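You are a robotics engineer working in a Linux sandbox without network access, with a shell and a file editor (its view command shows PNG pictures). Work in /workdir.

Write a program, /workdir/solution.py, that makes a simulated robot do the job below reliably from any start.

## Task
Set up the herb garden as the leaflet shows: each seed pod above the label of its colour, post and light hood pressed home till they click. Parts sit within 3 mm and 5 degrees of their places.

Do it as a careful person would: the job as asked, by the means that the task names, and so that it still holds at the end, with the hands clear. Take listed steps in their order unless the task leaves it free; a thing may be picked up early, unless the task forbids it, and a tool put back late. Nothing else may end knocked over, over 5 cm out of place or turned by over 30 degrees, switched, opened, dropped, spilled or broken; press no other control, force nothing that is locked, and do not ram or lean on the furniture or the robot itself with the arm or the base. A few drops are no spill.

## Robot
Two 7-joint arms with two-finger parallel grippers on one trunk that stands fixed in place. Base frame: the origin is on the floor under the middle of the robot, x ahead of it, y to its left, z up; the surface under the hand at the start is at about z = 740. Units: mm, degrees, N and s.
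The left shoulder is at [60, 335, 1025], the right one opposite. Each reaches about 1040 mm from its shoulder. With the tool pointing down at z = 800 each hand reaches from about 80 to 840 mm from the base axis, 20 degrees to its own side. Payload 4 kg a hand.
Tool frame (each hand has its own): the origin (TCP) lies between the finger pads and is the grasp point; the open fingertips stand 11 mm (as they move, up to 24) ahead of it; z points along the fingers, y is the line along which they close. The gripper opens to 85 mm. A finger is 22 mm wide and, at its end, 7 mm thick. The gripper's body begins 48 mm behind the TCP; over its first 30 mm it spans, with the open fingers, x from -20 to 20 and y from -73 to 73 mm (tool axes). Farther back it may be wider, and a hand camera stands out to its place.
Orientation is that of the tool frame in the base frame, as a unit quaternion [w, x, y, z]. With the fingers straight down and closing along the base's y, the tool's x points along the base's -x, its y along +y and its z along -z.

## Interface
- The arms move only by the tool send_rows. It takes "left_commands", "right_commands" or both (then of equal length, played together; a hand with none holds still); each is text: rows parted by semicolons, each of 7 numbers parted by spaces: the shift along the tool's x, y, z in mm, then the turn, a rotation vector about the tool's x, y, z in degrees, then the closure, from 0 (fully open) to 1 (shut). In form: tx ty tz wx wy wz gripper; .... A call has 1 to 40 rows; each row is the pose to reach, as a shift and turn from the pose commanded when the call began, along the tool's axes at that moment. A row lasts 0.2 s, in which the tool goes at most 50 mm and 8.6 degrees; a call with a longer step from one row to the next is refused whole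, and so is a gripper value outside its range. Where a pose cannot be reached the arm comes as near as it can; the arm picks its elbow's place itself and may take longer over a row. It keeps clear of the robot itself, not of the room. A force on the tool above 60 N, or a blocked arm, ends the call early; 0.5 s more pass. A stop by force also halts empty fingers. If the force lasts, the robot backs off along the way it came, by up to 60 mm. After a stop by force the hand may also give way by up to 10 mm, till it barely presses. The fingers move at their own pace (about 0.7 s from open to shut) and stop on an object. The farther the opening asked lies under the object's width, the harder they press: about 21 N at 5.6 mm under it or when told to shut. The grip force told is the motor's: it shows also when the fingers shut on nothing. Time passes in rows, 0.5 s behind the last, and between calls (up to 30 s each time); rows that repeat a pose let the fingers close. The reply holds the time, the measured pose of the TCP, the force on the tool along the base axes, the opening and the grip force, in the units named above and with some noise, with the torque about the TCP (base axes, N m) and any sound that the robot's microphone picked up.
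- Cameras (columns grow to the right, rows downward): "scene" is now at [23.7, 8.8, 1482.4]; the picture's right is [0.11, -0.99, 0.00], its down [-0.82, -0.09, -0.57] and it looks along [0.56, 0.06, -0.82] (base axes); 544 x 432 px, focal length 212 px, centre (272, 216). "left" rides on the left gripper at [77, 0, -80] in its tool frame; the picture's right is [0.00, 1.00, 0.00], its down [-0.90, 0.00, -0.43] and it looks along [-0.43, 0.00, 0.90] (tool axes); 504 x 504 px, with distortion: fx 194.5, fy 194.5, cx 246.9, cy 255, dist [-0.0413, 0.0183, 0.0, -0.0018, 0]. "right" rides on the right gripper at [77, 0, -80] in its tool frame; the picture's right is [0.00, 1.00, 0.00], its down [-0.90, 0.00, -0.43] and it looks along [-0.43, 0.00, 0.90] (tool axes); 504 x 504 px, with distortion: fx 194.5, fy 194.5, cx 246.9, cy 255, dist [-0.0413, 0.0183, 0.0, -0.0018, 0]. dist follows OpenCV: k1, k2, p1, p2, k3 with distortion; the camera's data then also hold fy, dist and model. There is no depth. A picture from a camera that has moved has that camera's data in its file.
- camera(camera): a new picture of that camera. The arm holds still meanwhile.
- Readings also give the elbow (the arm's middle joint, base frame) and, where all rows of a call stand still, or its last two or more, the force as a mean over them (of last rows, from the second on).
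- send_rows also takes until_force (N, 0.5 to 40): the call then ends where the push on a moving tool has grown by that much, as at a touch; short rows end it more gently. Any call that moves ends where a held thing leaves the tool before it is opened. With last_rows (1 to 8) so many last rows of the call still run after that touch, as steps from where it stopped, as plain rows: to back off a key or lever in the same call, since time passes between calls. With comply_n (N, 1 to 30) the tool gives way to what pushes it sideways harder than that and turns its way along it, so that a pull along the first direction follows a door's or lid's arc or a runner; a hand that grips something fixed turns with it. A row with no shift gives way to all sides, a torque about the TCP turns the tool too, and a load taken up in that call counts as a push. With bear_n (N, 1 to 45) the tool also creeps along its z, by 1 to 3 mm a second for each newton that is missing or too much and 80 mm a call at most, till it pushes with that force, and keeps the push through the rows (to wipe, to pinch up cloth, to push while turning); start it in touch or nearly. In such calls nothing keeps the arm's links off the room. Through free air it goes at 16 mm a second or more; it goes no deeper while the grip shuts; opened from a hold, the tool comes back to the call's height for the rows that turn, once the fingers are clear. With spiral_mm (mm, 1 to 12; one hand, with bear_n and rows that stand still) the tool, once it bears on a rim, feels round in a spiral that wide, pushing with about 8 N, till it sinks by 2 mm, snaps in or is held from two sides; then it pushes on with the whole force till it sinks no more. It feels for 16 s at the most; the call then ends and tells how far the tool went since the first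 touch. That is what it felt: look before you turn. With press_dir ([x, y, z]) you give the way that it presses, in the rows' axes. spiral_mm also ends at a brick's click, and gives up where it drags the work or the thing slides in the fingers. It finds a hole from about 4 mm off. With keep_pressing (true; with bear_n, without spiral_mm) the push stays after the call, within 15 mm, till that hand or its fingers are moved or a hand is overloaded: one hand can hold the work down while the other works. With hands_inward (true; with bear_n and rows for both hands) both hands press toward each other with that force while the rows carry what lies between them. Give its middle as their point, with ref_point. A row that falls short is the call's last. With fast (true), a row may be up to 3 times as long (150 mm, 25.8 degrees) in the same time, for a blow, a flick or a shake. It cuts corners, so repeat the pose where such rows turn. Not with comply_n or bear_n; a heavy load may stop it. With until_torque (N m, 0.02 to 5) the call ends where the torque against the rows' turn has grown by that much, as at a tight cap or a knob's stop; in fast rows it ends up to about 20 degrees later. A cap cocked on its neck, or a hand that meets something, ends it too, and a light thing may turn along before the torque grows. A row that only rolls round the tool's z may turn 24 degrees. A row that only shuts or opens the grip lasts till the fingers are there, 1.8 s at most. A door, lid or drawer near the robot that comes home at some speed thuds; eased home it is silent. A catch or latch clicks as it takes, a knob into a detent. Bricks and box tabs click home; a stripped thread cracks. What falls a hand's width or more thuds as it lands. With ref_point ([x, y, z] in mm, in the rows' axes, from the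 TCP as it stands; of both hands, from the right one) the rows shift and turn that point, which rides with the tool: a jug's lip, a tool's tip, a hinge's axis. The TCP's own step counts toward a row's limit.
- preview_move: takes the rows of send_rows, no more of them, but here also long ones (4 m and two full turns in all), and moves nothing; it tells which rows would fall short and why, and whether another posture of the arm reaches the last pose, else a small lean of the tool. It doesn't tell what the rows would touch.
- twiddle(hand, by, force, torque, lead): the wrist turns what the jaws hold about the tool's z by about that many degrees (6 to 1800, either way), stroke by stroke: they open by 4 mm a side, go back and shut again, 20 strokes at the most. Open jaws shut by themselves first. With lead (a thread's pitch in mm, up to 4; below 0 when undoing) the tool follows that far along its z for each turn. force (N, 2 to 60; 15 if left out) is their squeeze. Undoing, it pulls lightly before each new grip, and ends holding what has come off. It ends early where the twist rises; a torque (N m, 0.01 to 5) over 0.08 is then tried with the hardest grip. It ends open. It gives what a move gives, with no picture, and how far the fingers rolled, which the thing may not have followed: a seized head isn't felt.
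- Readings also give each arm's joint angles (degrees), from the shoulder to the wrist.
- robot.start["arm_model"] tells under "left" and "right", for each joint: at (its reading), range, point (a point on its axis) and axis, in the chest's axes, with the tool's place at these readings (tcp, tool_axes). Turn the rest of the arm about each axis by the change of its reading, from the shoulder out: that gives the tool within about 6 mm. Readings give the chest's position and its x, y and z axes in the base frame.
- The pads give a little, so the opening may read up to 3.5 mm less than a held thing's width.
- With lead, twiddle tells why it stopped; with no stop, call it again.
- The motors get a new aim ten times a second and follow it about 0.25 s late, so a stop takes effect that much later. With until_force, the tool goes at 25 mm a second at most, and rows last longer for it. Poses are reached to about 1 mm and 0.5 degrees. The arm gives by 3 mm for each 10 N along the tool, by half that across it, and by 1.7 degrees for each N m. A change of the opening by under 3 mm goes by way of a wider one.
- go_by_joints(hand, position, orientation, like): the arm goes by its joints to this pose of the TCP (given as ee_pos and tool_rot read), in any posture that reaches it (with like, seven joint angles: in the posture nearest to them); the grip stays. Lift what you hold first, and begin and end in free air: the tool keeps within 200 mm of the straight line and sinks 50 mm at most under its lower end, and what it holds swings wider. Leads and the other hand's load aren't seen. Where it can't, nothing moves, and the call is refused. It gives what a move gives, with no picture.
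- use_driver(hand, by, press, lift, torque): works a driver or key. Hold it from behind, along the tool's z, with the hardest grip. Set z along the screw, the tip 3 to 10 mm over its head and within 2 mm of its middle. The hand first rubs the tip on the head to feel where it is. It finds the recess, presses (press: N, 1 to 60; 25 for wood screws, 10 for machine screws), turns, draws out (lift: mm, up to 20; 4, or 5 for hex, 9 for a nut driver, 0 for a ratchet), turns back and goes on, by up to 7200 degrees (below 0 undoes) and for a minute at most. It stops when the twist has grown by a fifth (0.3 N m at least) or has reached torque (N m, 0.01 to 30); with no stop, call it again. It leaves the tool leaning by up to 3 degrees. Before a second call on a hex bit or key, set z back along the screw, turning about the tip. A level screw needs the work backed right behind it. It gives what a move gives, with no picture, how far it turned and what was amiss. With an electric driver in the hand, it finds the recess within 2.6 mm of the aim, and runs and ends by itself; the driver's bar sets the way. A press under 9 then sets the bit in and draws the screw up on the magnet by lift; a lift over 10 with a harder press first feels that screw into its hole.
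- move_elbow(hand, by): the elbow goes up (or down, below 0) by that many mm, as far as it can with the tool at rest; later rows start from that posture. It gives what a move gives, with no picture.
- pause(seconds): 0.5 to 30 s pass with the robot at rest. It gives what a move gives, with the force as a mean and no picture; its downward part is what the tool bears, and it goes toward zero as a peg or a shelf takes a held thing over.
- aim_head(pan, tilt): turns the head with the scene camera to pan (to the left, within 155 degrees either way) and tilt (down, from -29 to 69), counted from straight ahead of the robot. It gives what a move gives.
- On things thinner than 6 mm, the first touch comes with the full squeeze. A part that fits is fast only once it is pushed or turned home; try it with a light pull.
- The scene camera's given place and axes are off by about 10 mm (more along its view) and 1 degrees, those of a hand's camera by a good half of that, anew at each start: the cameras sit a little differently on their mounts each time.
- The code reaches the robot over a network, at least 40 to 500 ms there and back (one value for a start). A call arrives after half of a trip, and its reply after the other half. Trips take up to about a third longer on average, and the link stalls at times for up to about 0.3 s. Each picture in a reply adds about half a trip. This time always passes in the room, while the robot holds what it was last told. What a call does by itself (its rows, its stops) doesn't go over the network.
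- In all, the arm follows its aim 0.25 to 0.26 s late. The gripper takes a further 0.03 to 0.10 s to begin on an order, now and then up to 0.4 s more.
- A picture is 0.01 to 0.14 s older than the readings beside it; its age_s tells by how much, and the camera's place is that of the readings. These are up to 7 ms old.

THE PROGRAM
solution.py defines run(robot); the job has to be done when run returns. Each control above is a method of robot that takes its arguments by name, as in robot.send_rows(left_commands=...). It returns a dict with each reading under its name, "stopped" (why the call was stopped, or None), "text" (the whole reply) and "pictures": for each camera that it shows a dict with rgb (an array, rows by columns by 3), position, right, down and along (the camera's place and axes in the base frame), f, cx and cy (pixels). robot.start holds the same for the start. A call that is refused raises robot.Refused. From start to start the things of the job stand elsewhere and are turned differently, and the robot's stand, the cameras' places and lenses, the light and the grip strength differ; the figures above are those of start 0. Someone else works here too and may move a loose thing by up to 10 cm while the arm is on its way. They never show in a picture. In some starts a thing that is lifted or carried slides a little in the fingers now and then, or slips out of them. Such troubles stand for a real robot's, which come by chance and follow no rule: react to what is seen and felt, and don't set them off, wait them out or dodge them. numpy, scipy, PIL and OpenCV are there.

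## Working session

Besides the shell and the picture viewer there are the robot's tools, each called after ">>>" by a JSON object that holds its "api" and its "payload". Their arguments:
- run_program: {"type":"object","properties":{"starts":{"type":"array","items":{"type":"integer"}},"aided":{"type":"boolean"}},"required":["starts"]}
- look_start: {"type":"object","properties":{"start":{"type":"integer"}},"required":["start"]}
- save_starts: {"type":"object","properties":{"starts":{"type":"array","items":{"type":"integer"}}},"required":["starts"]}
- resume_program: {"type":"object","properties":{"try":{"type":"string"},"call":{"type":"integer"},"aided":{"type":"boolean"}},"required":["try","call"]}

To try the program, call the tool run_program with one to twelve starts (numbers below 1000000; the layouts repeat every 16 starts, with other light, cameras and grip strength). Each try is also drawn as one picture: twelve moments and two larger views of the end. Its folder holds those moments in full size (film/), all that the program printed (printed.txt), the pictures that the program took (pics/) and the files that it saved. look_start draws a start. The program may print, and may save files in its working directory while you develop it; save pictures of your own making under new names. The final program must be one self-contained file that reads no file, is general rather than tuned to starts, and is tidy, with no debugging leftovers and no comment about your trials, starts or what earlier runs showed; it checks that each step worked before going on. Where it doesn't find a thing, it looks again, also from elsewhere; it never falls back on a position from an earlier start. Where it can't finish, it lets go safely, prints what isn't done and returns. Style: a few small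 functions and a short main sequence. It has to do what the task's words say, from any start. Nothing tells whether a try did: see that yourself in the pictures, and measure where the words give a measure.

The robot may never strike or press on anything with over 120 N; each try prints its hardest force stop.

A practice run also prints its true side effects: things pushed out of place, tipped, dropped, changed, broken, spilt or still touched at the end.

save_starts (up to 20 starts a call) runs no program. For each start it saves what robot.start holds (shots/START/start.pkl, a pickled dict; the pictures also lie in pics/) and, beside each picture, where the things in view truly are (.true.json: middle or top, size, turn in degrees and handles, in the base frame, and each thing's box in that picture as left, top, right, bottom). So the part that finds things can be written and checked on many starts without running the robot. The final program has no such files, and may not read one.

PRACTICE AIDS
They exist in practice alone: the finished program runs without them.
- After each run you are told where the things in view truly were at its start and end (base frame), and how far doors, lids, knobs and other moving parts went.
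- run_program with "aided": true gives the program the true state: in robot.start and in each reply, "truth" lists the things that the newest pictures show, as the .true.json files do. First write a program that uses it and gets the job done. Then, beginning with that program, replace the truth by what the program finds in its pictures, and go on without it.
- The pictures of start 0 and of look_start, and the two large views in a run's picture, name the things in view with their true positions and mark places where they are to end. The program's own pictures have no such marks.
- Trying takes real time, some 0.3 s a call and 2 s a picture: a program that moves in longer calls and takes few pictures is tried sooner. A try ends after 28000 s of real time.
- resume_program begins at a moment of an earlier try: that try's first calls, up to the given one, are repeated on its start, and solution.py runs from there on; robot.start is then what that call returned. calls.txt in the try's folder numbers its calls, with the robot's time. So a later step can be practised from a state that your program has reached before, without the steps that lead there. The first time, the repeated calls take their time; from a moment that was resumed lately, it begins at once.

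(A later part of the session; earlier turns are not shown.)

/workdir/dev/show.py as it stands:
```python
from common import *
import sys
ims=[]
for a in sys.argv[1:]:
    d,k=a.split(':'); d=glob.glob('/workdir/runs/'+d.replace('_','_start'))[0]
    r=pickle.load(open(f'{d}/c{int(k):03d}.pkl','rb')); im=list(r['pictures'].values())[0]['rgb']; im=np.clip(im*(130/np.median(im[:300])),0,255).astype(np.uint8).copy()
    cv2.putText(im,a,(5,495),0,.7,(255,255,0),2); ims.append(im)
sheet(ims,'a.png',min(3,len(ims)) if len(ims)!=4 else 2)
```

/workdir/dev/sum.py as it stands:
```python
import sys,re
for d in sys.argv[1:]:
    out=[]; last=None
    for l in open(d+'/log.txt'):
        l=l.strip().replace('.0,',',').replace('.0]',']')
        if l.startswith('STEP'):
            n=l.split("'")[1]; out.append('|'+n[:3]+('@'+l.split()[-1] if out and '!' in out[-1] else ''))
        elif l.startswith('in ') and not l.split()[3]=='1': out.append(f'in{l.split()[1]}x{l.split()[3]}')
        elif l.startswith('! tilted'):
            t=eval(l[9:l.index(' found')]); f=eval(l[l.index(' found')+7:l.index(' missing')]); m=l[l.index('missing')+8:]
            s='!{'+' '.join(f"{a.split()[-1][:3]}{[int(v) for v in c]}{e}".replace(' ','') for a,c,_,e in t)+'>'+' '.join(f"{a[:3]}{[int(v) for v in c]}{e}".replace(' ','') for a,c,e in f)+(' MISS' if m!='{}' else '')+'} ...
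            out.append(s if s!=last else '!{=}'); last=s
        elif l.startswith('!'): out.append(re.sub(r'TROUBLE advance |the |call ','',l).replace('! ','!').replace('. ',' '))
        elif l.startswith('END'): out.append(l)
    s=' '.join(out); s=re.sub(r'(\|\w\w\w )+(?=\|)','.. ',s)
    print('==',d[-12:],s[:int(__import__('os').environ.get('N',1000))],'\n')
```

>>> {"api": "run_program", "payload": {"starts": [108,109,110,111,112,113,114,115], "aided": true}}

```text
start 108: the program ran to its end; ended at 744 s after 363 calls; force stops 0; side effects: none; picture: runs/021_start108/film.png
truly, at the start (base frame, mm): herb garden tank middle [628.0, 36.0, 775.0], turned -87.0 degrees; planting deck middle [773.0, 50.0, 755.0], turned -90.0 degrees; net pot middle [437.0, 200.0, 759.0], turned -167.0 degrees; green seed pod middle [570.0, 349.0, 763.0], turned -176.0 degrees; sprouting dome middle [563.0, -187.0, 758.0], turned 24.0 degrees; net pot middle [503.0, 288.0, 759.0], turned 33.0 degrees; blue seed pod middle [742.0, 235.0, 763.0], turned 13.0 degrees; sprouting dome middle [409.0, -217.0, 758.0], turned 62.0 degrees; net pot middle [622.0, 246.0, 759.0], turned 81.0 degrees; red seed pod middle [497.0, 181.0, 763.0], turned -145.0 degrees; sprouting dome middle [467.0, 117.0, 758.0], turned 106.0 degrees; net pot middle [684.0, 250.0, 759.0], turned 94.0 degrees; yellow seed pod middle [792.0, 439.0, 763.0], turned 179.0 degrees; sprouting dome middle [483.0, 9.0, 758.0], turned -25.0 degrees; lamp post middle [777.0, -193.0, 831.0], turned -91.0 degrees; grow light hood middle [517.0, 517.0, 752.0], turned 6.0 degrees
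truly, at the end (base frame, mm): herb garden tank middle [630.0, 36.0, 775.0], turned -87.0 degrees; planting deck middle [611.0, 35.0, 819.0], turned -87.0 degrees; net pot middle [614.0, -12.0, 806.0], turned -161.0 degrees; green seed pod middle [606.0, 147.0, 814.0], turned 157.0 degrees; sprouting dome middle [614.0, -12.0, 836.0], turned 57.0 degrees; net pot middle [617.0, -76.0, 806.0], turned 32.0 degrees; blue seed pod middle [609.0, 82.0, 814.0], turned -23.0 degrees; sprouting dome middle [617.0, -76.0, 836.0], turned 80.0 degrees; net pot middle [606.0, 147.0, 806.0], turned 78.0 degrees; red seed pod middle [615.0, -12.0, 814.0], turned 142.0 degrees; sprouting dome middle [608.0, 82.0, 836.0], turned 93.0 degrees; net pot middle [609.0, 82.0, 806.0], turned 27.0 degrees; yellow seed pod middle [617.0, -76.0, 814.0], turned 134.0 degrees; sprouting dome middle [606.0, 147.0, 836.0], turned -40.0 degrees; lamp post middle [679.0, 39.0, 855.0], turned -87.0 degrees; grow light hood middle [642.0, 37.0, 936.0], turned -87.0 degrees

start 109: the program ran to its end; ended at 795 s after 404 calls; force stops 0; side effects: none; picture: runs/021_start109/film.png
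truly, at the start (base frame, mm): herb garden tank middle [548.0, -8.0, 775.0], turned -92.0 degrees; planting deck middle [713.0, 43.0, 755.0], turned 84.0 degrees; net pot middle [390.0, 23.0, 759.0], turned 3.0 degrees; green seed pod middle [797.0, 236.0, 763.0], turned 140.0 degrees; sprouting dome middle [411.0, -276.0, 758.0], turned -105.0 degrees; net pot middle [429.0, 345.0, 759.0], turned -84.0 degrees; blue seed pod middle [674.0, 359.0, 763.0], turned -56.0 degrees; sprouting dome middle [387.0, -127.0, 758.0], turned -31.0 degrees; net pot middle [417.0, 128.0, 759.0], turned -104.0 degrees; red seed pod middle [347.0, 78.0, 763.0], turned -161.0 degrees; net pot middle [579.0, 226.0, 759.0], turned -158.0 degrees; yellow seed pod middle [498.0, 258.0, 763.0], turned -28.0 degrees; sprouting dome middle [603.0, -255.0, 758.0], turned 146.0 degrees; lamp post middle [695.0, -180.0, 831.0], turned -84.0 degrees; grow light hood middle [573.0, 453.0, 752.0], turned 2.0 degrees; post block middle [695.0, -180.0, 758.0], turned -84.0 degrees
truly, at the end (base frame, mm): herb garden tank middle [549.0, -8.0, 775.0], turned -92.0 degrees; planting deck middle [531.0, -8.0, 819.0], turned 88.0 degrees; net pot middle [534.0, 103.0, 806.0], turned 13.0 degrees; green seed pod middle [534.0, 103.0, 814.0], turned 92.0 degrees; sprouting dome middle [529.0, -56.0, 836.0], turned -96.0 degrees; net pot middle [527.0, -120.0, 806.0], turned -59.0 degrees; blue seed pod middle [532.0, 39.0, 814.0], turned -71.0 degrees; sprouting dome middle [534.0, 104.0, 836.0], turned -37.0 degrees; net pot middle [532.0, 39.0, 806.0], turned -154.0 degrees; red seed pod middle [529.0, -55.0, 814.0], turned -138.0 degrees; sprouting dome middle [526.0, -121.0, 836.0], turned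 35.0 degrees; net pot middle [529.0, -56.0, 806.0], turned -169.0 degrees; yellow seed pod middle [526.0, -121.0, 814.0], turned -29.0 degrees; sprouting dome middle [532.0, 38.0, 836.0], turned -158.0 degrees; lamp post middle [598.0, -10.0, 855.0], turned -92.0 degrees; grow light hood middle [561.0, -9.0, 936.0], turned -92.0 degrees

start 110: the program ran to its end; ended at 957 s after 447 calls; force stops 0; side effects: none; picture: runs/021_start110/film.png
truly, at the start (base frame, mm): herb garden tank middle [564.0, 83.0, 775.0], turned -89.0 degrees; planting deck middle [716.0, 65.0, 755.0], turned -92.0 degrees; net pot middle [768.0, 343.0, 759.0], turned 112.0 degrees; green seed pod middle [434.0, 175.0, 763.0], turned 132.0 degrees; sprouting dome middle [455.0, -305.0, 758.0], turned -62.0 degrees; net pot middle [369.0, 218.0, 759.0], turned 114.0 degrees; blue seed pod middle [834.0, 391.0, 763.0], turned 175.0 degrees; sprouting dome middle [365.0, -5.0, 758.0], turned 124.0 degrees; net pot middle [548.0, 317.0, 759.0], turned 56.0 degrees; red seed pod middle [680.0, 313.0, 763.0], turned -153.0 degrees; sprouting dome middle [634.0, -161.0, 758.0], turned 21.0 degrees; net pot middle [434.0, 93.0, 759.0], turned -120.0 degrees; yellow seed pod middle [849.0, 309.0, 763.0], turned 135.0 degrees; sprouting dome middle [757.0, -214.0, 758.0], turned -57.0 degrees; lamp post middle [659.0, -259.0, 831.0], turned -118.0 degrees; grow light hood middle [596.0, 494.0, 752.0], turned -153.0 degrees
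truly, at the end (base frame, mm): herb garden tank middle [564.0, 86.0, 775.0], turned -90.0 degrees; planting deck middle [547.0, 86.0, 819.0], turned -90.0 degrees; net pot middle [548.0, -26.0, 806.0], turned 71.0 degrees; green seed pod middle [546.0, 198.0, 814.0], turned 101.0 degrees; sprouting dome middle [548.0, -26.0, 836.0], turned -31.0 degrees; net pot middle [547.0, 132.0, 806.0], turned 105.0 degrees; blue seed pod middle [547.0, 133.0, 814.0], turned 159.0 degrees; sprouting dome middle [546.0, 197.0, 836.0], turned 123.0 degrees; net pot middle [547.0, 39.0, 806.0], turned 55.0 degrees; red seed pod middle [547.0, 38.0, 814.0], turned 177.0 degrees; sprouting dome middle [547.0, 134.0, 836.0], turned 19.0 degrees; net pot middle [546.0, 198.0, 806.0], turned -148.0 degrees; yellow seed pod middle [548.0, -26.0, 814.0], turned 91.0 degrees; sprouting dome middle [547.0, 39.0, 836.0], turned -1.0 degrees; lamp post middle [704.0, -128.0, 750.0], turned -19.0 degrees; grow light hood middle [596.0, 494.0, 752.0], turned -153.0 degrees
Not done: post, hood
Because the tries for this step are used up

start 111: the program ran to its end; ended at 685 s after 357 calls; force stops 0; side effects: none; picture: runs/021_start111/film.png
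truly, at the start (base frame, mm): herb garden tank middle [476.0, -109.0, 775.0], turned 21.0 degrees; planting deck middle [714.0, 57.0, 755.0], turned -90.0 degrees; net pot middle [369.0, 115.0, 759.0], turned 105.0 degrees; green seed pod middle [696.0, 242.0, 763.0], turned -88.0 degrees; sprouting dome middle [532.0, -367.0, 758.0], turned 179.0 degrees; net pot middle [418.0, 239.0, 759.0], turned -159.0 degrees; blue seed pod middle [351.0, 176.0, 763.0], turned 78.0 degrees; sprouting dome middle [382.0, -387.0, 758.0], turned -159.0 degrees; net pot middle [610.0, 168.0, 759.0], turned -67.0 degrees; red seed pod middle [546.0, 212.0, 763.0], turned -98.0 degrees; sprouting dome middle [436.0, -303.0, 758.0], turned 99.0 degrees; net pot middle [832.0, 313.0, 759.0], turned -16.0 degrees; yellow seed pod middle [702.0, 334.0, 763.0], turned 171.0 degrees; sprouting dome middle [700.0, -362.0, 758.0], turned -176.0 degrees; lamp post middle [702.0, -239.0, 831.0], turned -85.0 degrees; grow light hood middle [528.0, 453.0, 752.0], turned 52.0 degrees
truly, at the end (base frame, mm): herb garden tank middle [477.0, -109.0, 775.0], turned 21.0 degrees; planting deck middle [483.0, -125.0, 819.0], turned -160.0 degrees; net pot middle [378.0, -165.0, 806.0], turned 90.0 degrees; green seed pod middle [379.0, -164.0, 814.0], turned -97.0 degrees; sprouting dome middle [438.0, -143.0, 836.0], turned 169.0 degrees; net pot middle [526.0, -108.0, 806.0], turned -175.0 degrees; blue seed pod middle [438.0, -142.0, 814.0], turned 99.0 degrees; sprouting dome middle [525.0, -108.0, 836.0], turned -145.0 degrees; net pot middle [438.0, -142.0, 806.0], turned -59.0 degrees; red seed pod middle [526.0, -108.0, 814.0], turned -91.0 degrees; sprouting dome middle [377.0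, -165.0, 836.0], turned 105.0 degrees; sprouting dome middle [587.0, -87.0, 836.0], turned -169.0 degrees; lamp post middle [459.0, -62.0, 855.0], turned 20.0 degrees; grow light hood middle [472.0, -97.0, 936.0], turned 20.0 degrees; pan support middle [568.0, -485.0, 765.0], turned 80.0 degrees; large burner crown middle [533.0, -615.0, 750.0], turned -55.0 degrees

start 112: the program ran to its end; ended at 1144 s after 494 calls; force stops 0; side effects: garden dome1 is still touched; picture: runs/021_start112/film.png
truly, at the start (base frame, mm): herb garden tank middle [566.0, 18.0, 775.0], turned -83.0 degrees; planting deck middle [723.0, 0.0, 755.0], turned -90.0 degrees; net pot middle [606.0, 248.0, 759.0], turned 130.0 degrees; green seed pod middle [716.0, 293.0, 763.0], turned -85.0 degrees; sprouting dome middle [366.0, -112.0, 758.0], turned 14.0 degrees; net pot middle [358.0, 116.0, 759.0], turned 19.0 degrees; blue seed pod middle [757.0, 237.0, 763.0], turned -105.0 degrees; sprouting dome middle [594.0, -346.0, 758.0], turned -40.0 degrees; net pot middle [411.0, 230.0, 759.0], turned -99.0 degrees; red seed pod middle [661.0, 321.0, 763.0], turned 111.0 degrees; sprouting dome middle [445.0, -265.0, 758.0], turned 16.0 degrees; net pot middle [432.0, 62.0, 759.0], turned -163.0 degrees; yellow seed pod middle [486.0, 230.0, 763.0], turned -112.0 degrees; sprouting dome middle [818.0, -247.0, 758.0], turned -49.0 degrees; lamp post middle [662.0, -238.0, 831.0], turned -112.0 degrees; grow light hood middle [623.0, 449.0, 752.0], turned 16.0 degrees
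truly, at the end (base frame, mm): herb garden tank middle [569.0, 18.0, 775.0], turned -83.0 degrees; planting deck middle [551.0, 17.0, 819.0], turned -83.0 degrees; net pot middle [557.0, -30.0, 806.0], turned 119.0 degrees; green seed pod middle [537.0, 127.0, 814.0], turned -108.0 degrees; sprouting dome middle [537.0, 127.0, 836.0], turned 19.0 degrees; net pot middle [545.0, 63.0, 806.0], turned 8.0 degrees; blue seed pod middle [544.0, 62.0, 814.0], turned -156.0 degrees; sprouting dome middle [177.0, -272.0, 749.0], turned -139.0 degrees; net pot middle [566.0, -95.0, 806.0], turned -119.0 degrees; red seed pod middle [558.0, -30.0, 814.0], turned 90.0 degrees; sprouting dome middle [545.0, 63.0, 836.0], turned 45.0 degrees; net pot middle [537.0, 127.0, 806.0], turned -170.0 degrees; yellow seed pod middle [566.0, -95.0, 814.0], turned -100.0 degrees; sprouting dome middle [557.0, -31.0, 836.0], turned 6.0 degrees; lamp post middle [662.0, -238.0, 831.0], turned -112.0 degrees; grow light hood middle [623.0, 449.0, 752.0], turned 16.0 degrees
Not done: dome, post, hood
Because the tries for this step are used up

start 113: the program ran to its end; ended at 400 s after 165 calls; force stops 0; side effects: none; picture: runs/021_start113/film.png
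truly, at the start (base frame, mm): herb garden tank middle [466.0, 40.0, 775.0], turned -1.0 degrees; planting deck middle [773.0, 50.0, 755.0], turned -90.0 degrees; net pot middle [837.0, 417.0, 759.0], turned -178.0 degrees; green seed pod middle [952.0, 389.0, 763.0], turned 78.0 degrees; sprouting dome middle [616.0, -78.0, 758.0], turned 171.0 degrees; net pot middle [640.0, 274.0, 759.0], turned 63.0 degrees; blue seed pod middle [589.0, 156.0, 763.0], turned -5.0 degrees; sprouting dome middle [399.0, -220.0, 758.0], turned -71.0 degrees; net pot middle [487.0, 258.0, 759.0], turned 88.0 degrees; red seed pod middle [741.0, 326.0, 763.0], turned 162.0 degrees; sprouting dome middle [515.0, -77.0, 758.0], turned -151.0 degrees; net pot middle [660.0, 378.0, 759.0], turned -80.0 degrees; yellow seed pod middle [661.0, 132.0, 763.0], turned -11.0 degrees; sprouting dome middle [567.0, -237.0, 758.0], turned 153.0 degrees; lamp post middle [689.0, -159.0, 831.0], turned -82.0 degrees; grow light hood middle [655.0, 491.0, 752.0], turned 5.0 degrees
truly, at the end (base frame, mm): herb garden tank middle [466.0, 40.0, 775.0], turned -1.0 degrees; planting deck middle [685.0, 28.0, 776.0], turned -104.0 degrees; net pot middle [837.0, 417.0, 759.0], turned -178.0 degrees; green seed pod middle [952.0, 389.0, 763.0], turned 78.0 degrees; sprouting dome middle [615.0, -78.0, 758.0], turned 172.0 degrees; net pot middle [640.0, 274.0, 759.0], turned 63.0 degrees; blue seed pod middle [589.0, 156.0, 763.0], turned -5.0 degrees; sprouting dome middle [399.0, -220.0, 758.0], turned -71.0 degrees; net pot middle [487.0, 258.0, 759.0], turned 88.0 degrees; red seed pod middle [741.0, 326.0, 763.0], turned 162.0 degrees; sprouting dome middle [515.0, -77.0, 758.0], turned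 -151.0 degrees; net pot middle [660.0, 378.0, 759.0], turned -80.0 degrees; yellow seed pod middle [661.0, 132.0, 763.0], turned -11.0 degrees; sprouting dome middle [567.0, -237.0, 758.0], turned 153.0 degrees; lamp post middle [689.0, -159.0, 831.0], turned -81.0 degrees; grow light hood middle [655.0, 491.0, 752.0], turned 5.0 degrees
Not done: deck, pot, pot, pot, pot, green, blue, red, yellow, dome, dome, dome, dome, post, hood
Because the deck is not to be seen

start 114: the program ran to its end; ended at 856 s after 409 calls; force stops 0; side effects: none; picture: runs/021_start114/film.png
truly, at the start (base frame, mm): herb garden tank middle [403.0, -12.0, 775.0], turned -20.0 degrees; planting deck middle [723.0, 0.0, 755.0], turned -90.0 degrees; net pot middle [562.0, 155.0, 759.0], turned -65.0 degrees; green seed pod middle [622.0, 206.0, 763.0], turned -109.0 degrees; sprouting dome middle [719.0, -355.0, 758.0], turned 119.0 degrees; net pot middle [777.0, 295.0, 759.0], turned 70.0 degrees; blue seed pod middle [699.0, 212.0, 763.0], turned 135.0 degrees; sprouting dome middle [518.0, -172.0, 758.0], turned 11.0 degrees; net pot middle [415.0, 146.0, 759.0], turned -177.0 degrees; red seed pod middle [696.0, 267.0, 763.0], turned 74.0 degrees; sprouting dome middle [482.0, -287.0, 758.0], turned -50.0 degrees; net pot middle [579.0, 277.0, 759.0], turned -62.0 degrees; yellow seed pod middle [362.0, 266.0, 763.0], turned -53.0 degrees; sprouting dome middle [601.0, -300.0, 758.0], turned -72.0 degrees; lamp post middle [695.0, -203.0, 831.0], turned -97.0 degrees; grow light hood middle [562.0, 496.0, 752.0], turned 37.0 degrees
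truly, at the end (base frame, mm): herb garden tank middle [403.0, -12.0, 775.0], turned -20.0 degrees; planting deck middle [397.0, -30.0, 819.0], turned -20.0 degrees; net pot middle [353.0, -14.0, 806.0], turned -86.0 degrees; green seed pod middle [292.0, 8.0, 814.0], turned -113.0 degrees; sprouting dome middle [502.0, -67.0, 836.0], turned 144.0 degrees; net pot middle [502.0, -67.0, 806.0], turned 51.0 degrees; blue seed pod middle [354.0, -14.0, 814.0], turned 144.0 degrees; sprouting dome middle [291.0, 9.0, 836.0], turned 46.0 degrees; net pot middle [292.0, 8.0, 806.0], turned 175.0 degrees; red seed pod middle [441.0, -45.0, 814.0], turned 64.0 degrees; sprouting dome middle [352.0, -14.0, 836.0], turned -52.0 degrees; net pot middle [441.0, -45.0, 806.0], turned -73.0 degrees; yellow seed pod middle [502.0, -67.0, 814.0], turned -46.0 degrees; sprouting dome middle [440.0, -45.0, 836.0], turned -65.0 degrees; lamp post middle [420.0, 35.0, 855.0], turned -20.0 degrees; grow light hood middle [407.0, 0.0, 936.0], turned -20.0 degrees

start 115: the program ran to its end; ended at 1054 s after 477 calls; force stops 0; side effects: none; picture: runs/021_start115/film.png
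truly, at the start (base frame, mm): herb garden tank middle [416.0, 145.0, 775.0], turned 6.0 degrees; planting deck middle [661.0, -3.0, 755.0], turned -97.0 degrees; net pot middle [584.0, 363.0, 759.0], turned 156.0 degrees; green seed pod middle [744.0, 302.0, 763.0], turned 42.0 degrees; sprouting dome middle [774.0, -214.0, 758.0], turned -25.0 degrees; net pot middle [367.0, 352.0, 759.0], turned 152.0 degrees; blue seed pod middle [823.0, 354.0, 763.0], turned -115.0 degrees; sprouting dome middle [571.0, -202.0, 758.0], turned 172.0 degrees; net pot middle [429.0, 280.0, 759.0], turned 59.0 degrees; red seed pod middle [735.0, 413.0, 763.0], turned -104.0 degrees; sprouting dome middle [533.0, 0.0, 758.0], turned 132.0 degrees; net pot middle [733.0, 226.0, 759.0], turned 159.0 degrees; yellow seed pod middle [556.0, 426.0, 763.0], turned 138.0 degrees; sprouting dome middle [500.0, -211.0, 758.0], turned -104.0 degrees; lamp post middle [693.0, -215.0, 831.0], turned -97.0 degrees; grow light hood middle [795.0, 549.0, 752.0], turned -23.0 degrees
truly, at the end (base frame, mm): herb garden tank middle [416.0, 145.0, 775.0], turned 6.0 degrees; planting deck middle [419.0, 126.0, 819.0], turned -174.0 degrees; net pot middle [466.0, 131.0, 806.0], turned 155.0 degrees; green seed pod middle [308.0, 115.0, 814.0], turned 34.0 degrees; sprouting dome middle [530.0, 137.0, 836.0], turned -47.0 degrees; net pot middle [371.0, 121.0, 806.0], turned 145.0 degrees; blue seed pod middle [372.0, 120.0, 814.0], turned 146.0 degrees; sprouting dome middle [466.0, 130.0, 836.0], turned -180.0 degrees; net pot middle [307.0, 115.0, 806.0], turned 64.0 degrees; red seed pod middle [466.0, 131.0, 814.0], turned -111.0 degrees; sprouting dome middle [307.0, 115.0, 836.0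], turned 130.0 degrees; net pot middle [530.0, 137.0, 806.0], turned 156.0 degrees; yellow seed pod middle [530.0, 137.0, 814.0], turned 128.0 degrees; sprouting dome middle [371.0, 120.0, 836.0], turned -93.0 degrees; lamp post middle [681.0, -196.0, 861.0], turned -92.0 degrees; grow light hood middle [795.0, 549.0, 752.0], turned -23.0 degrees
Not done: post, hood
Because the tries for this step are used up
```

```bash
cd /workdir; N=1500 python3 dev/sum.py runs/021_*
```

```text
== 021_start108 .. |pot in4.6x5 .. |pos !DROP at [ 680   10 1004.] 256 !{>} |pos@280 |hoo !DROP at [572 366 811.] 304 !{=} |hoo@330 in0.7x6 END 363 743.7 cpu 60 

== 021_start109 .. |red !red is not where it was 139 !{>} |red@165 .. |dom !DROP at [ 452 -200  832.] 241 !{=} |dom@266 .. |pos !DROP at [ 656 -114  966.] 307 !{=} |pos@333 |hoo !DROP at [582 238 898.] 358 !{=} |hoo@385 END 404 795.1 cpu 71 

== 021_start110 .. |pot in6.4x5 .. |pos !DROP at [ 650 -212  965.] 254 !{pos[700,-127,750]90>pos[700,-127,750]90} |pos@279 !aside post 90 0 279 !arm found no way there 293 !{pos[702,-128,750]90>pos[701,-128,750]90} |pos@325 !aside post 90 0 325 !arm found no way there 339 !{pos[704,-128,750]90>pos[703,-128,750]90} |pos@371 !aside post 90 None 371 !post can't be gripped where it is 371 !{=} |pos@396 !aside post 90 None 396 !post can't be gripped where it is 396 !{=} |pos@421 !aside post 90 None 421 !post can't be gripped where it is 421 !{=} END 447 956.9 cpu 91 

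== 021_start111 .. |pot in5.8x4 .. |pot in7.8x2 .. |yel !yellow is not where it was 171 !{>} |yel@198 .. |dom in-0.1x3 .. |hoo !DROP at [496 423 787.] 312 !{=} |hoo@338 END 357 685.1 cpu 47 

== 021_start112 |dec !DROP at [703  -3 869.] 33 !{>} |dec@58 .. |dom !DROP at [556 -49 905.] 248 !{dom[558,-60,842]39> MISS} !take_out ('dome', 47, 0) 279 !take_out ('dome', 112, 0) 286 |dom@292 |dom !dome is not to be seen 308 !{dom[177,-275,749]48>} |dom@333 !dome is not where it was 338 !{dom[177,-274,749]48 dom[177,-275,749]48> MISS} !take_out ('dome', 112, 0) 364 |dom@370 !dome is not to be seen 370 !{dom[177,-274,749]48> MISS} !take_out ('dome', 112, 0) 396 |dom@402 !dome is not to be seen 402 !{dom[177,-273,749]48> MISS} !take_out ('dome', 112, 0) 428 |dom@434 !dome is not to be seen 434 !{dom[177,-273,749]49> MISS} !take_out ('dome', 112, 0) 459 |dom@466 !dome is not to be seen 466 !{dom[177,-273,749]49 dom[177,-272,749]48>} END 494 1144.2 cpu 90 

== 021_start113 |dec !DROP at [658  42 869.] 32 !{dec[685,28,776]32>dom[853,68,761]90 MISS} |dec@59 !deck is not to be seen 59 !{dec[685,28,776]32>dom[234,218,761]89 MISS} |dec@84 !deck is not to be seen 84 !{dec[685,28,776]32> MISS} |dec@110 !deck is not to be seen 110 !{dec[685,28,776]32>dom[242,369,763]115 MISS} |dec@136 !deck is not to be seen 136 !{dec[685,28,776]32>dom[239,214,759]179 MISS} |dec@163 !deck is not to be seen 163 END 165 400.3 cpu 83 

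== 021_start114 .. |pot !DROP at [448 -29 896.] 86 !{>pot[455,-18,834]0} |pot@107 .. |red !DROP at [552  94 817.] 181 !{>} |red@207 .. |pos !DROP at [ 619 -138  946.] 312 !{=} |pos@337 |hoo !DROP at [461 202 812.] 363 !{=} |hoo@390 END 409 855.9 cpu 73 

== 021_start115 |dec !DROP at [628  14 840.] 32 !{>} |dec@58 |pot in5.1x2 |pot !pot is not where it was 103 !{=} |pot@129 .. |pot in6.7x2 .. |pos !DROP at [ 669 -178  966.] 318 !{> MISS} |pos@343 !post is not to be seen 343 !{>} |pos@368 !post is not where it was 372 !{=} |pos@397 !post is not where it was 401 !{> MISS} |pos@426 !post is not to be seen 426 !{=} |pos@451 !post is not to be seen 451 !{=} END 477 1053.8 cpu 166 
```

```bash
cd /workdir; awk '$1>=280 && $1<=300' runs/021_start110/spy.txt | cut -c1-260; grep -A1 "aside post" runs/021_start110/log.txt | cut -c1-200; echo; awk '$1>=272 && $1<=292 || $1>=334 && $1<=339' runs/021_start112/spy.txt | cut -c1-200; cd dev; python3 show.py 021_112:276 021_112:279 021_113:45 021_115:372
```

```text
280 go_b by_joints 573.1 left [329.9, 399.6, 1030.1] w 30.3 F [-0.4, 0.7, -0.4] [-9, -3, 5, 112, 0, 70, 14]  
281 go_b by_joints 581.1 right [664.0, -99.1, 1009.6] w 84.9 F [0.5, 0.3, -0.5] [18, 45, 1, 46, -9, 83, -128]  
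282 send come_over 584.1 right [719.8, -77.6, 817.6] w 35.5 F [0.1, -0.4, -0.3] [18, 62, 2, 46, -11, 66, -125]  
284 send pick 587.7 right [720.2, -76.4, 768.4] w 35.5 F [0.3, -0.8, -0.4] [18, 66, 2, 48, -11, 61, -124]  
286 send grip 589.3 right [720.5, -76.2, 769.3] w 18.0 F [0.0, 0.5, 1.6] [18, 66, 2, 48, -11, 61, -124]  
287 send rise 592.6 right [664.1, -96.7, 1011.2] w 18.0 F [0.6, 0.7, -0.6] [18, 45, 2, 46, -9, 83, -128]  
288 go_by_joints REFUSED it found no way there; nothing moved
289 go_b by_joints 600.2 right [596.7, -146.1, 1010.8] w 18.0 F [-0.1, 0.7, -0.7] [18, 30, -1, 74, 0, 66, 0]  
290 go_by_joints REFUSED it found no way there; nothing moved
291 go_b by_joints 601.6 right [563.6, -171.4, 1010.1] w 18.0 F [0.3, 1.2, -0.6] [17, 24, 0, 83, 0, 63, 1]  
292 go_by_joints REFUSED it found no way there; nothing moved
293 go_b by_joints 603.0 right [546.3, -183.7, 1009.8] w 18.0 F [0.3, 0.2, -0.3] [16, 22, 0, 87, 0, 61, 1]  
294 send unload 604.3 right [544.8, -181.5, 1055.9] w 18.0 F [0.4, 0.3, -0.4] [16, 20, 0, 81, 0, 69, 1]  
295 go_b by_joints 611.6 right [663.9, -98.2, 1010.5] w 18.0 F [0.3, -0.1, -0.2] [17, 45, 0, 46, -8, 82, -128]  
296 send come_over 614.8 right [718.5, -76.7, 815.5] w 18.0 F [-0.3, -0.1, -0.2] [18, 62, 1, 46, -10, 65, -126]  
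297 send set_down 617.7 right [721.1, -76.5, 776.7] w 18.0 F [0.3, 0.3, -0.5] [18, 65, 1, 47, -10, 62, -125]  
298 send set_down 620.4 right [719.7, -76.2, 769.8] w 18.0 F [-0.2, 0.4, 1.0] [18, 66, 1, 48, -10, 61, -125] stopped in row 10 (right hand): the force on the tool changed by as mu 
299 send open 621.5 right [719.8, -77.3, 769.6] w 29.9 F [0.1, -0.8, 0.3] [18, 65, 1, 48, -10, 61, -125]  
300 send let_go 623.0 right [720.1, -76.7, 824.6] w 29.9 F [0.2, -1.4, 0.2] [18, 62, 2, 45, -10, 67, -126]  
! aside post 90 0 call 279
  plan 5.71 right [ 668. -206.] [-112.  -10.] [-123. -100.] w 23.0
--
! aside post 90 0 call 325
  plan 6.25 right [ 672. -208.] [-110.  -10.] [-123. -100.] w 23.0
--
! aside post 90 None call 371
! TROUBLE advance the post can't be gripped where it is call 371
--
! aside post 90 None call 396
! TROUBLE advance the post can't be gripped where it is call 396
--
! aside post 90 None call 421
! TROUBLE advance the post can't be gripped where it is call 421

272 send shows_seated 603.9 left [555.3, -33.1, 929.2] w 54.1 F [-0.7, -0.3, -0.5] [36, 47, -1, 56, 1, 77, 31]  
274 send rise 606.6 left [555.5, -33.4, 1010.7] w 54.1 F [0.5, 0.3, 0.8] [36, 46, -1, 44, 1, 90, 31]  
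275 go_b by_joints 608.4 left [561.7, -94.4, 1010.1] w 54.1 F [0.7, 0.4, 0.6] [37, 45, -1, 47, -5, 80, 30]  
276 send come_over 610.4 left [561.6, -94.1, 903.5] w 54.1 F [-1.0, -0.2, -0.5] [37, 48, -2, 60, -4, 63, 32]  
278 send shows_seated 612.5 left [562.0, -94.2, 928.6] w 54.1 F [-0.5, -0.1, -0.5] [37, 47, -2, 58, -4, 67, 31]  
280 send rise 615.7 left [562.9, -94.5, 1010.0] w 54.1 F [0.7, -0.3, 0.4] [37, 45, -2, 46, -4, 80, 30]  
281 go_b by_joints 619.7 left [329.9, 400.2, 1030.2] w 54.1 F [-0.5, -0.2, -0.9] [-10, -3, 5, 112, 0, 70, 15]  
282 go_b by_joints 622.6 right [553.1, -32.2, 1010.3] w 85.0 F [-0.5, -0.4, -0.8] [28, 31, -1, 71, -4, 68, 24]  
283 send come_over 624.6 right [552.6, -33.0, 910.1] w 74.2 F [0.9, -0.4, 0.0] [28, 36, -2, 82, -4, 53, 25]  
284 send take_out 628.3 right [553.8, -33.5, 859.5] w 74.2 F [-0.1, 0.7, -0.3] [27, 40, -2, 86, -4, 45, 25]  
285 send grip 630.2 right [553.7, -32.4, 863.2] w 0.1 F [-2.0, 0.3, 6.1] [28, 40, -2, 85, -4, 46, 25]  
286 send open 632.3 right [553.8, -32.4, 863.1] w 74.9 F [0.1, -0.4, -0.2] [28, 40, -2, 85, -4, 46, 25]  
287 send rise 635.3 right [554.8, -33.1, 1009.9] w 74.9 F [0.2, 0.4, 0.5] [27, 32, -2, 71, -3, 68, 24]  
288 go_b by_joints 637.8 right [564.4, -93.3, 1010.2] w 74.9 F [-0.1, 0.1, 0.5] [28, 44, 1, 48, 3, 97, 25]  
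289 send come_over 639.9 right [565.1, -93.2, 909.5] w 74.9 F [0.1, 0.3, 0.0] [28, 47, 1, 61, 4, 81, 24]  
290 send take_out 643.6 right [564.1, -94.1, 859.7] w 74.9 F [-0.1, -0.1, 0.4] [28, 50, 1, 65, 4, 74, 24]  
291 send grip 645.5 right [564.7, -92.9, 863.1] w 0.2 F [0.5, 0.3, 4.0] [28, 49, 1, 65, 4, 74, 24]  
292 send open 647.7 right [564.7, -92.9, 862.9] w 75.0 F [0.2, -0.9, -0.6] [28, 49, 1, 65, 4, 74, 24]  
334 send rise 741.9 left [564.9, -95.3, 1010.3] w 54.4 F [-0.8, 0.3, -0.3] [37, 45, -2, 46, -3, 80, 30]  
335 go_b by_joints 745.9 left [329.6, 400.3, 1030.0] w 54.4 F [-0.5, -0.1, 0.3] [-10, -3, 5, 112, 0, 70, 15]  
336 go_b by_joints 750.9 right [461.4, -406.9, 1010.1] w 84.8 F [0.5, 0.5, 0.2] [3, 12, -1, 103, 23, 62, 92]  
337 send come_over 756.2 right [756.6, -460.5, 826.1] w 54.2 F [-0.8, 0.1, -0.2] [-2, 62, 2, 48, 19, 65, 101]  
339 send rise 762.3 right [459.9, -406.3, 1009.7] w 54.2 F [-0.1, 0.4, -0.7] [2, 12, -2, 104, 23, 62, 92]  Traceback (most recent call last):
  File "/workdir/dev/show.py", line 6, in <module>
    r=pickle.load(open(f'{d}/c{int(k):03d}.pkl','rb')); im=list(r['pictures'].values())[0]['rgb']; im=np.clip(im*(130/np.median(im[:300])),0,255).astype(np.uint8).copy()
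                  ~~~~^^^^^^^^^^^^^^^^^^^^^^^^^^^^^^^
FileNotFoundError: [Errno 2] No such file or directory: '/workdir/runs/021_start112/c276.pkl'
```

```bash
cd /workdir/dev; ls ../runs/021_start112/c2[5-9]* ../runs/021_start113/c0[3-6]* ../runs/021_start115/c3[3-7]* | xargs -n1 basename | tr '\n' ' '; python3 show.py 021_112:271 021_112:277 021_115:372 021_113:$(ls ../runs/021_start113/c04*.pkl | head -1 | sed 's/.*c0//;s/.pkl//'); sed -n '/call 318/,/call 372/p' ../runs/021_start115/log.txt | cut -c1-260
```

```text
c252.pkl c254.pkl c256.pkl c258.pkl c262.pkl c264.pkl c266.pkl c268.pkl c271.pkl c273.pkl c277.pkl c279.pkl c296.pkl c298.pkl c031.pkl c037.pkl c039.pkl c041.pkl c043.pkl c047.pkl c049.pkl c051.pkl c053.pkl c057.pkl c059.pkl c063.pkl c065.pkl c067.pkl c069.pkl c332.pkl c334.pkl c336.pkl c338.pkl c341.pkl c343.pkl c347.pkl c349.pkl c351.pkl c353.pkl c357.pkl c359.pkl c361.pkl c363.pkl c366.pkl c368.pkl c372.pkl c376.pkl c378.pkl ! TROUBLE advance DROP at [ 669. -178.  966.] call 318
    338 find_garden deck [0.61] d [ 0.3  0.4 -0. ] -0.0 err [ 0.2  0.4 -0.  -0.1  0. ]
    338 find_loose hood [0.93] d [ 0.1  0.  -0. ] 0.1 err [ 0.4  1.4 -0.   0.5  0. ]
    338 find_loose post [0.39] d [-0.5 -0.6 -0. ] -9.3 err [ 12.1 -18.5 -30.  -14.3   0. ]
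! tilted [] found [] missing {'post': 1}
survey 338 ('green', 'blue', 'red', 'yellow') [419.2 126.4] 6 [('hood', 784, 522, 752, 0)] [[-0.4, 0.7, 4.7, -0.2, 0.6, -0.2], [1.3, -0.5, 2.4, -0.3, -0.0, 0.1]]
    341 find_garden_again deck [0.96] d [-0.4  0.3 -0. ] -0.0 err [-0.2  0.7 -0.  -0.2  0. ]
    341 shows_seated post [0.41] d [-0.1  2.6  0.1] -0.0 err [-268.4  392.6   -5.9  -82.2    0.6]
    343 find_garden_again deck [0.96] d [ 0.3 -0.  -0. ] 0.0 err [ 0.1  0.7 -0.  -0.1  0. ]
    343 shows_seated post [0.3] d [-0.2  2.1  0.2] 0.1 err [-269.8  391.9   -5.8  -82.     0.6]
STEP ('post', 0, 68.0) call 343
! TROUBLE advance the post is not to be seen call 343
    363 find_garden deck [0.6] d [ 0.1 -0.3 -0. ] 0.0 err [ 0.2  0.4 -0.  -0.1  0. ]
    363 find_loose hood [0.94] d [ 0.1  0.1 -0. ] -0.0 err [ 0.5  1.6 -0.1  0.5  0. ]
! tilted [] found [] missing {}
survey 363 ('green', 'blue', 'red', 'yellow') [419.2 126.4] 6 [('hood', 784, 522, 752, 0), ('post', 688, -416, 831, 0)] [[-0.4, 0.7, 4.7, -0.2, 0.6, -0.2], [1.3, -0.5, 2.4, -0.3, -0.0, 0.1]]
    366 find_garden_again deck [0.97] d [ 0.   0.6 -0. ] -0.1 err [ 0.3  1.  -0.  -0.2  0. ]
    366 shows_seated post [0.42] d [-1.1  1.1 -0.4] -0.0 err [-268.6  392.1   -6.4  -82.2    0.8]
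    368 find_garden_again deck [0.96] d [ 0.2  0.1 -0. ] -0.0 err [ 0.4  1.1 -0.  -0.3  0. ]
    368 shows_seated post [0.33] d [-2.   2.4 -0.5] 0.3 err [-267.   392.8   -6.5  -82.     2.3]
STEP ('post', 0, 68.0) call 368
  plan 6.4 right [ 688. -416.] [108. -20.] [-67. -20.] w 26.2
    372 is_as_thought post [0.16] d [ 2.2 -3.8  0. ] 6.6 err [   8.7 -224.   -30.   -81.6    0. ]
    372 shift post [0.23] d [ 2.5 -8.1  0. ] 5.4 err [  11.3 -232.1  -30.   -76.2    0. ]
! TROUBLE advance the post is not where it was call 372
```

View /workdir/dev/a.png

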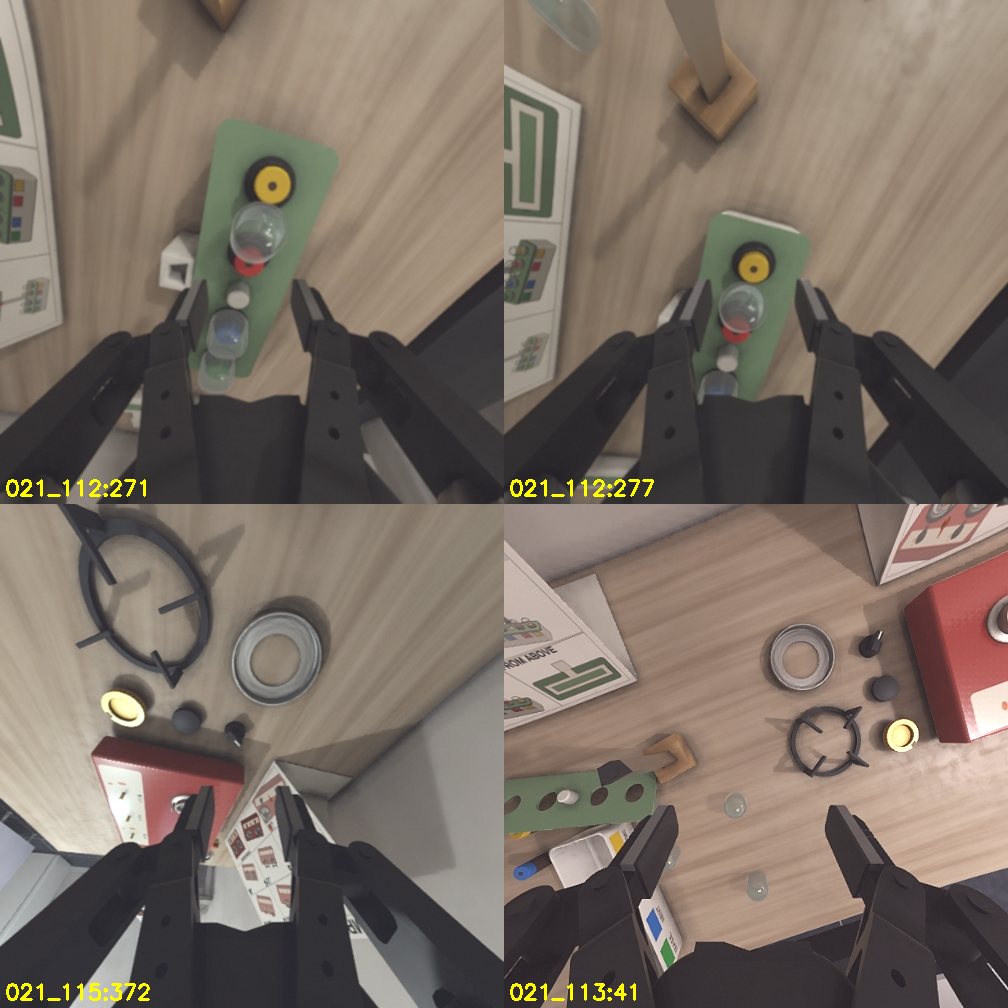

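```bash
cd /workdir
for f in runs/01[3-9]_*/spy.txt runs/02*/spy.txt; do grep -n -B1 "left the tool" $f | grep -v '^--' | awk -v f=$f '{print substr(f,6,12),$0}' | sed 's/ F \[.*\] \[[^]]*\]//' | cut -c1-135; done
```

```text
013_start48/ 18-29 send pick 85.8 right [719.7, -4.6, 829.5] w 0.0  
013_start48/ 19:30 send rise 86.7 right [719.7, -4.5, 829.2] w 0.0 stopped in row 1 (right hand): the held thing left the tool; the com
013_start50/ 112-176 send pick 412.6 left [692.4, 264.8, 846.8] w 26.4  
013_start50/ 113:177 send carry 416.0 left [565.6, 106.7, 849.0] w 0.0 stopped in row 13 (left hand): the held thing left the tool; the
013_start50/ 602-907 send pick 1890.4 right [696.0, -207.6, 967.1] w 0.0  
013_start50/ 603:908 send rise 1891.4 right [695.8, -207.7, 966.7] w 0.0 stopped in row 1 (right hand): the held thing left the tool; t
017_start64/ 18-29 send pick 95.7 right [719.6, -5.0, 828.1] w 22.1  
017_start64/ 19:30 send carry 98.3 right [645.4, -0.6, 874.9] w 0.0 stopped in row 9 (right hand): the held thing left the tool; the co
017_start64/ 141-219 send pick 507.4 left [366.9, -113.2, 826.3] w 41.3  
017_start64/ 142:220 send carry 511.1 left [466.4, 29.6, 875.7] w 0.0 stopped in row 14 (left hand): the held thing left the tool; the 
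018_start74/ 68-103 send pick 230.5 right [707.5, 6.6, 829.1] w 0.1  
018_start74/ 69:104 send rise 231.3 right [707.7, 6.6, 829.2] w 0.1 stopped in row 1 (right hand): the held thing left the tool; the co
019_start82/ 154-244 send grip 605.6 right [695.7, -205.7, 915.6] w 17.9  
019_start82/ 155:245 send carry 608.1 right [660.9, -172.6, 965.2] w 0.0 stopped in row 7 (right hand): the held thing left the tool; t
019_start87/ 111-176 send grip 336.9 left [416.2, -44.5, 776.1] w 41.9  
019_start87/ 112:178 send carry 340.1 left [531.1, 48.1, 904.4] w 0.0 stopped in row 13 (left hand): the held thing left the tool; the 
019_start88/ 20-31 send grip 95.5 right [761.7, -23.4, 778.1] w 22.1  
019_start88/ 21:33 send carry 97.9 right [737.3, -20.7, 868.2] w 0.0 stopped in row 7 (right hand): the held thing left the tool; the c
019_start89/ 89-140 send grip 330.3 left [801.7, 249.0, 796.9] w 26.4  
019_start89/ 90:142 send carry 334.2 left [661.8, 174.3, 830.6] w 0.0 stopped in row 12 (left hand): the held thing left the tool; the 
020_start100 85-134 send grip 337.9 left [700.7, 309.9, 797.5] w 26.5  
020_start100 86:136 send carry 342.0 left [559.3, 196.0, 818.8] w 0.2 stopped in row 12 (left hand): the held thing left the tool; the 
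020_start104 20-31 send grip 102.7 right [764.2, -27.1, 779.2] w 22.0  
020_start104 21:33 send carry 108.9 right [518.2, 30.2, 882.7] w 0.1 stopped in row 23 (right hand): the held thing left the tool; the 
020_start104 164-257 send grip 567.2 left [776.8, 311.7, 796.1] w 26.1  
020_start104 165:259 send carry 570.7 left [640.5, 193.8, 817.1] w 0.1 stopped in row 12 (left hand): the held thing left the tool; the
020_start93/ 47-74 send grip 169.3 left [390.5, 22.4, 786.6] w 42.1  
020_start93/ 48:76 send carry 172.0 left [464.0, 64.7, 876.3] w 0.0 stopped in row 10 (left hand): the held thing left the tool; the co
020_start94/ 113-174 go_b by_joints 438.7 left [448.6, 327.8, 1010.2] w 39.5  
020_start94/ 114:175 send come_over 442.0 left [448.9, 326.3, 826.7] w 0.0 stopped in row 9 (left hand): the held thing left the tool; 
```

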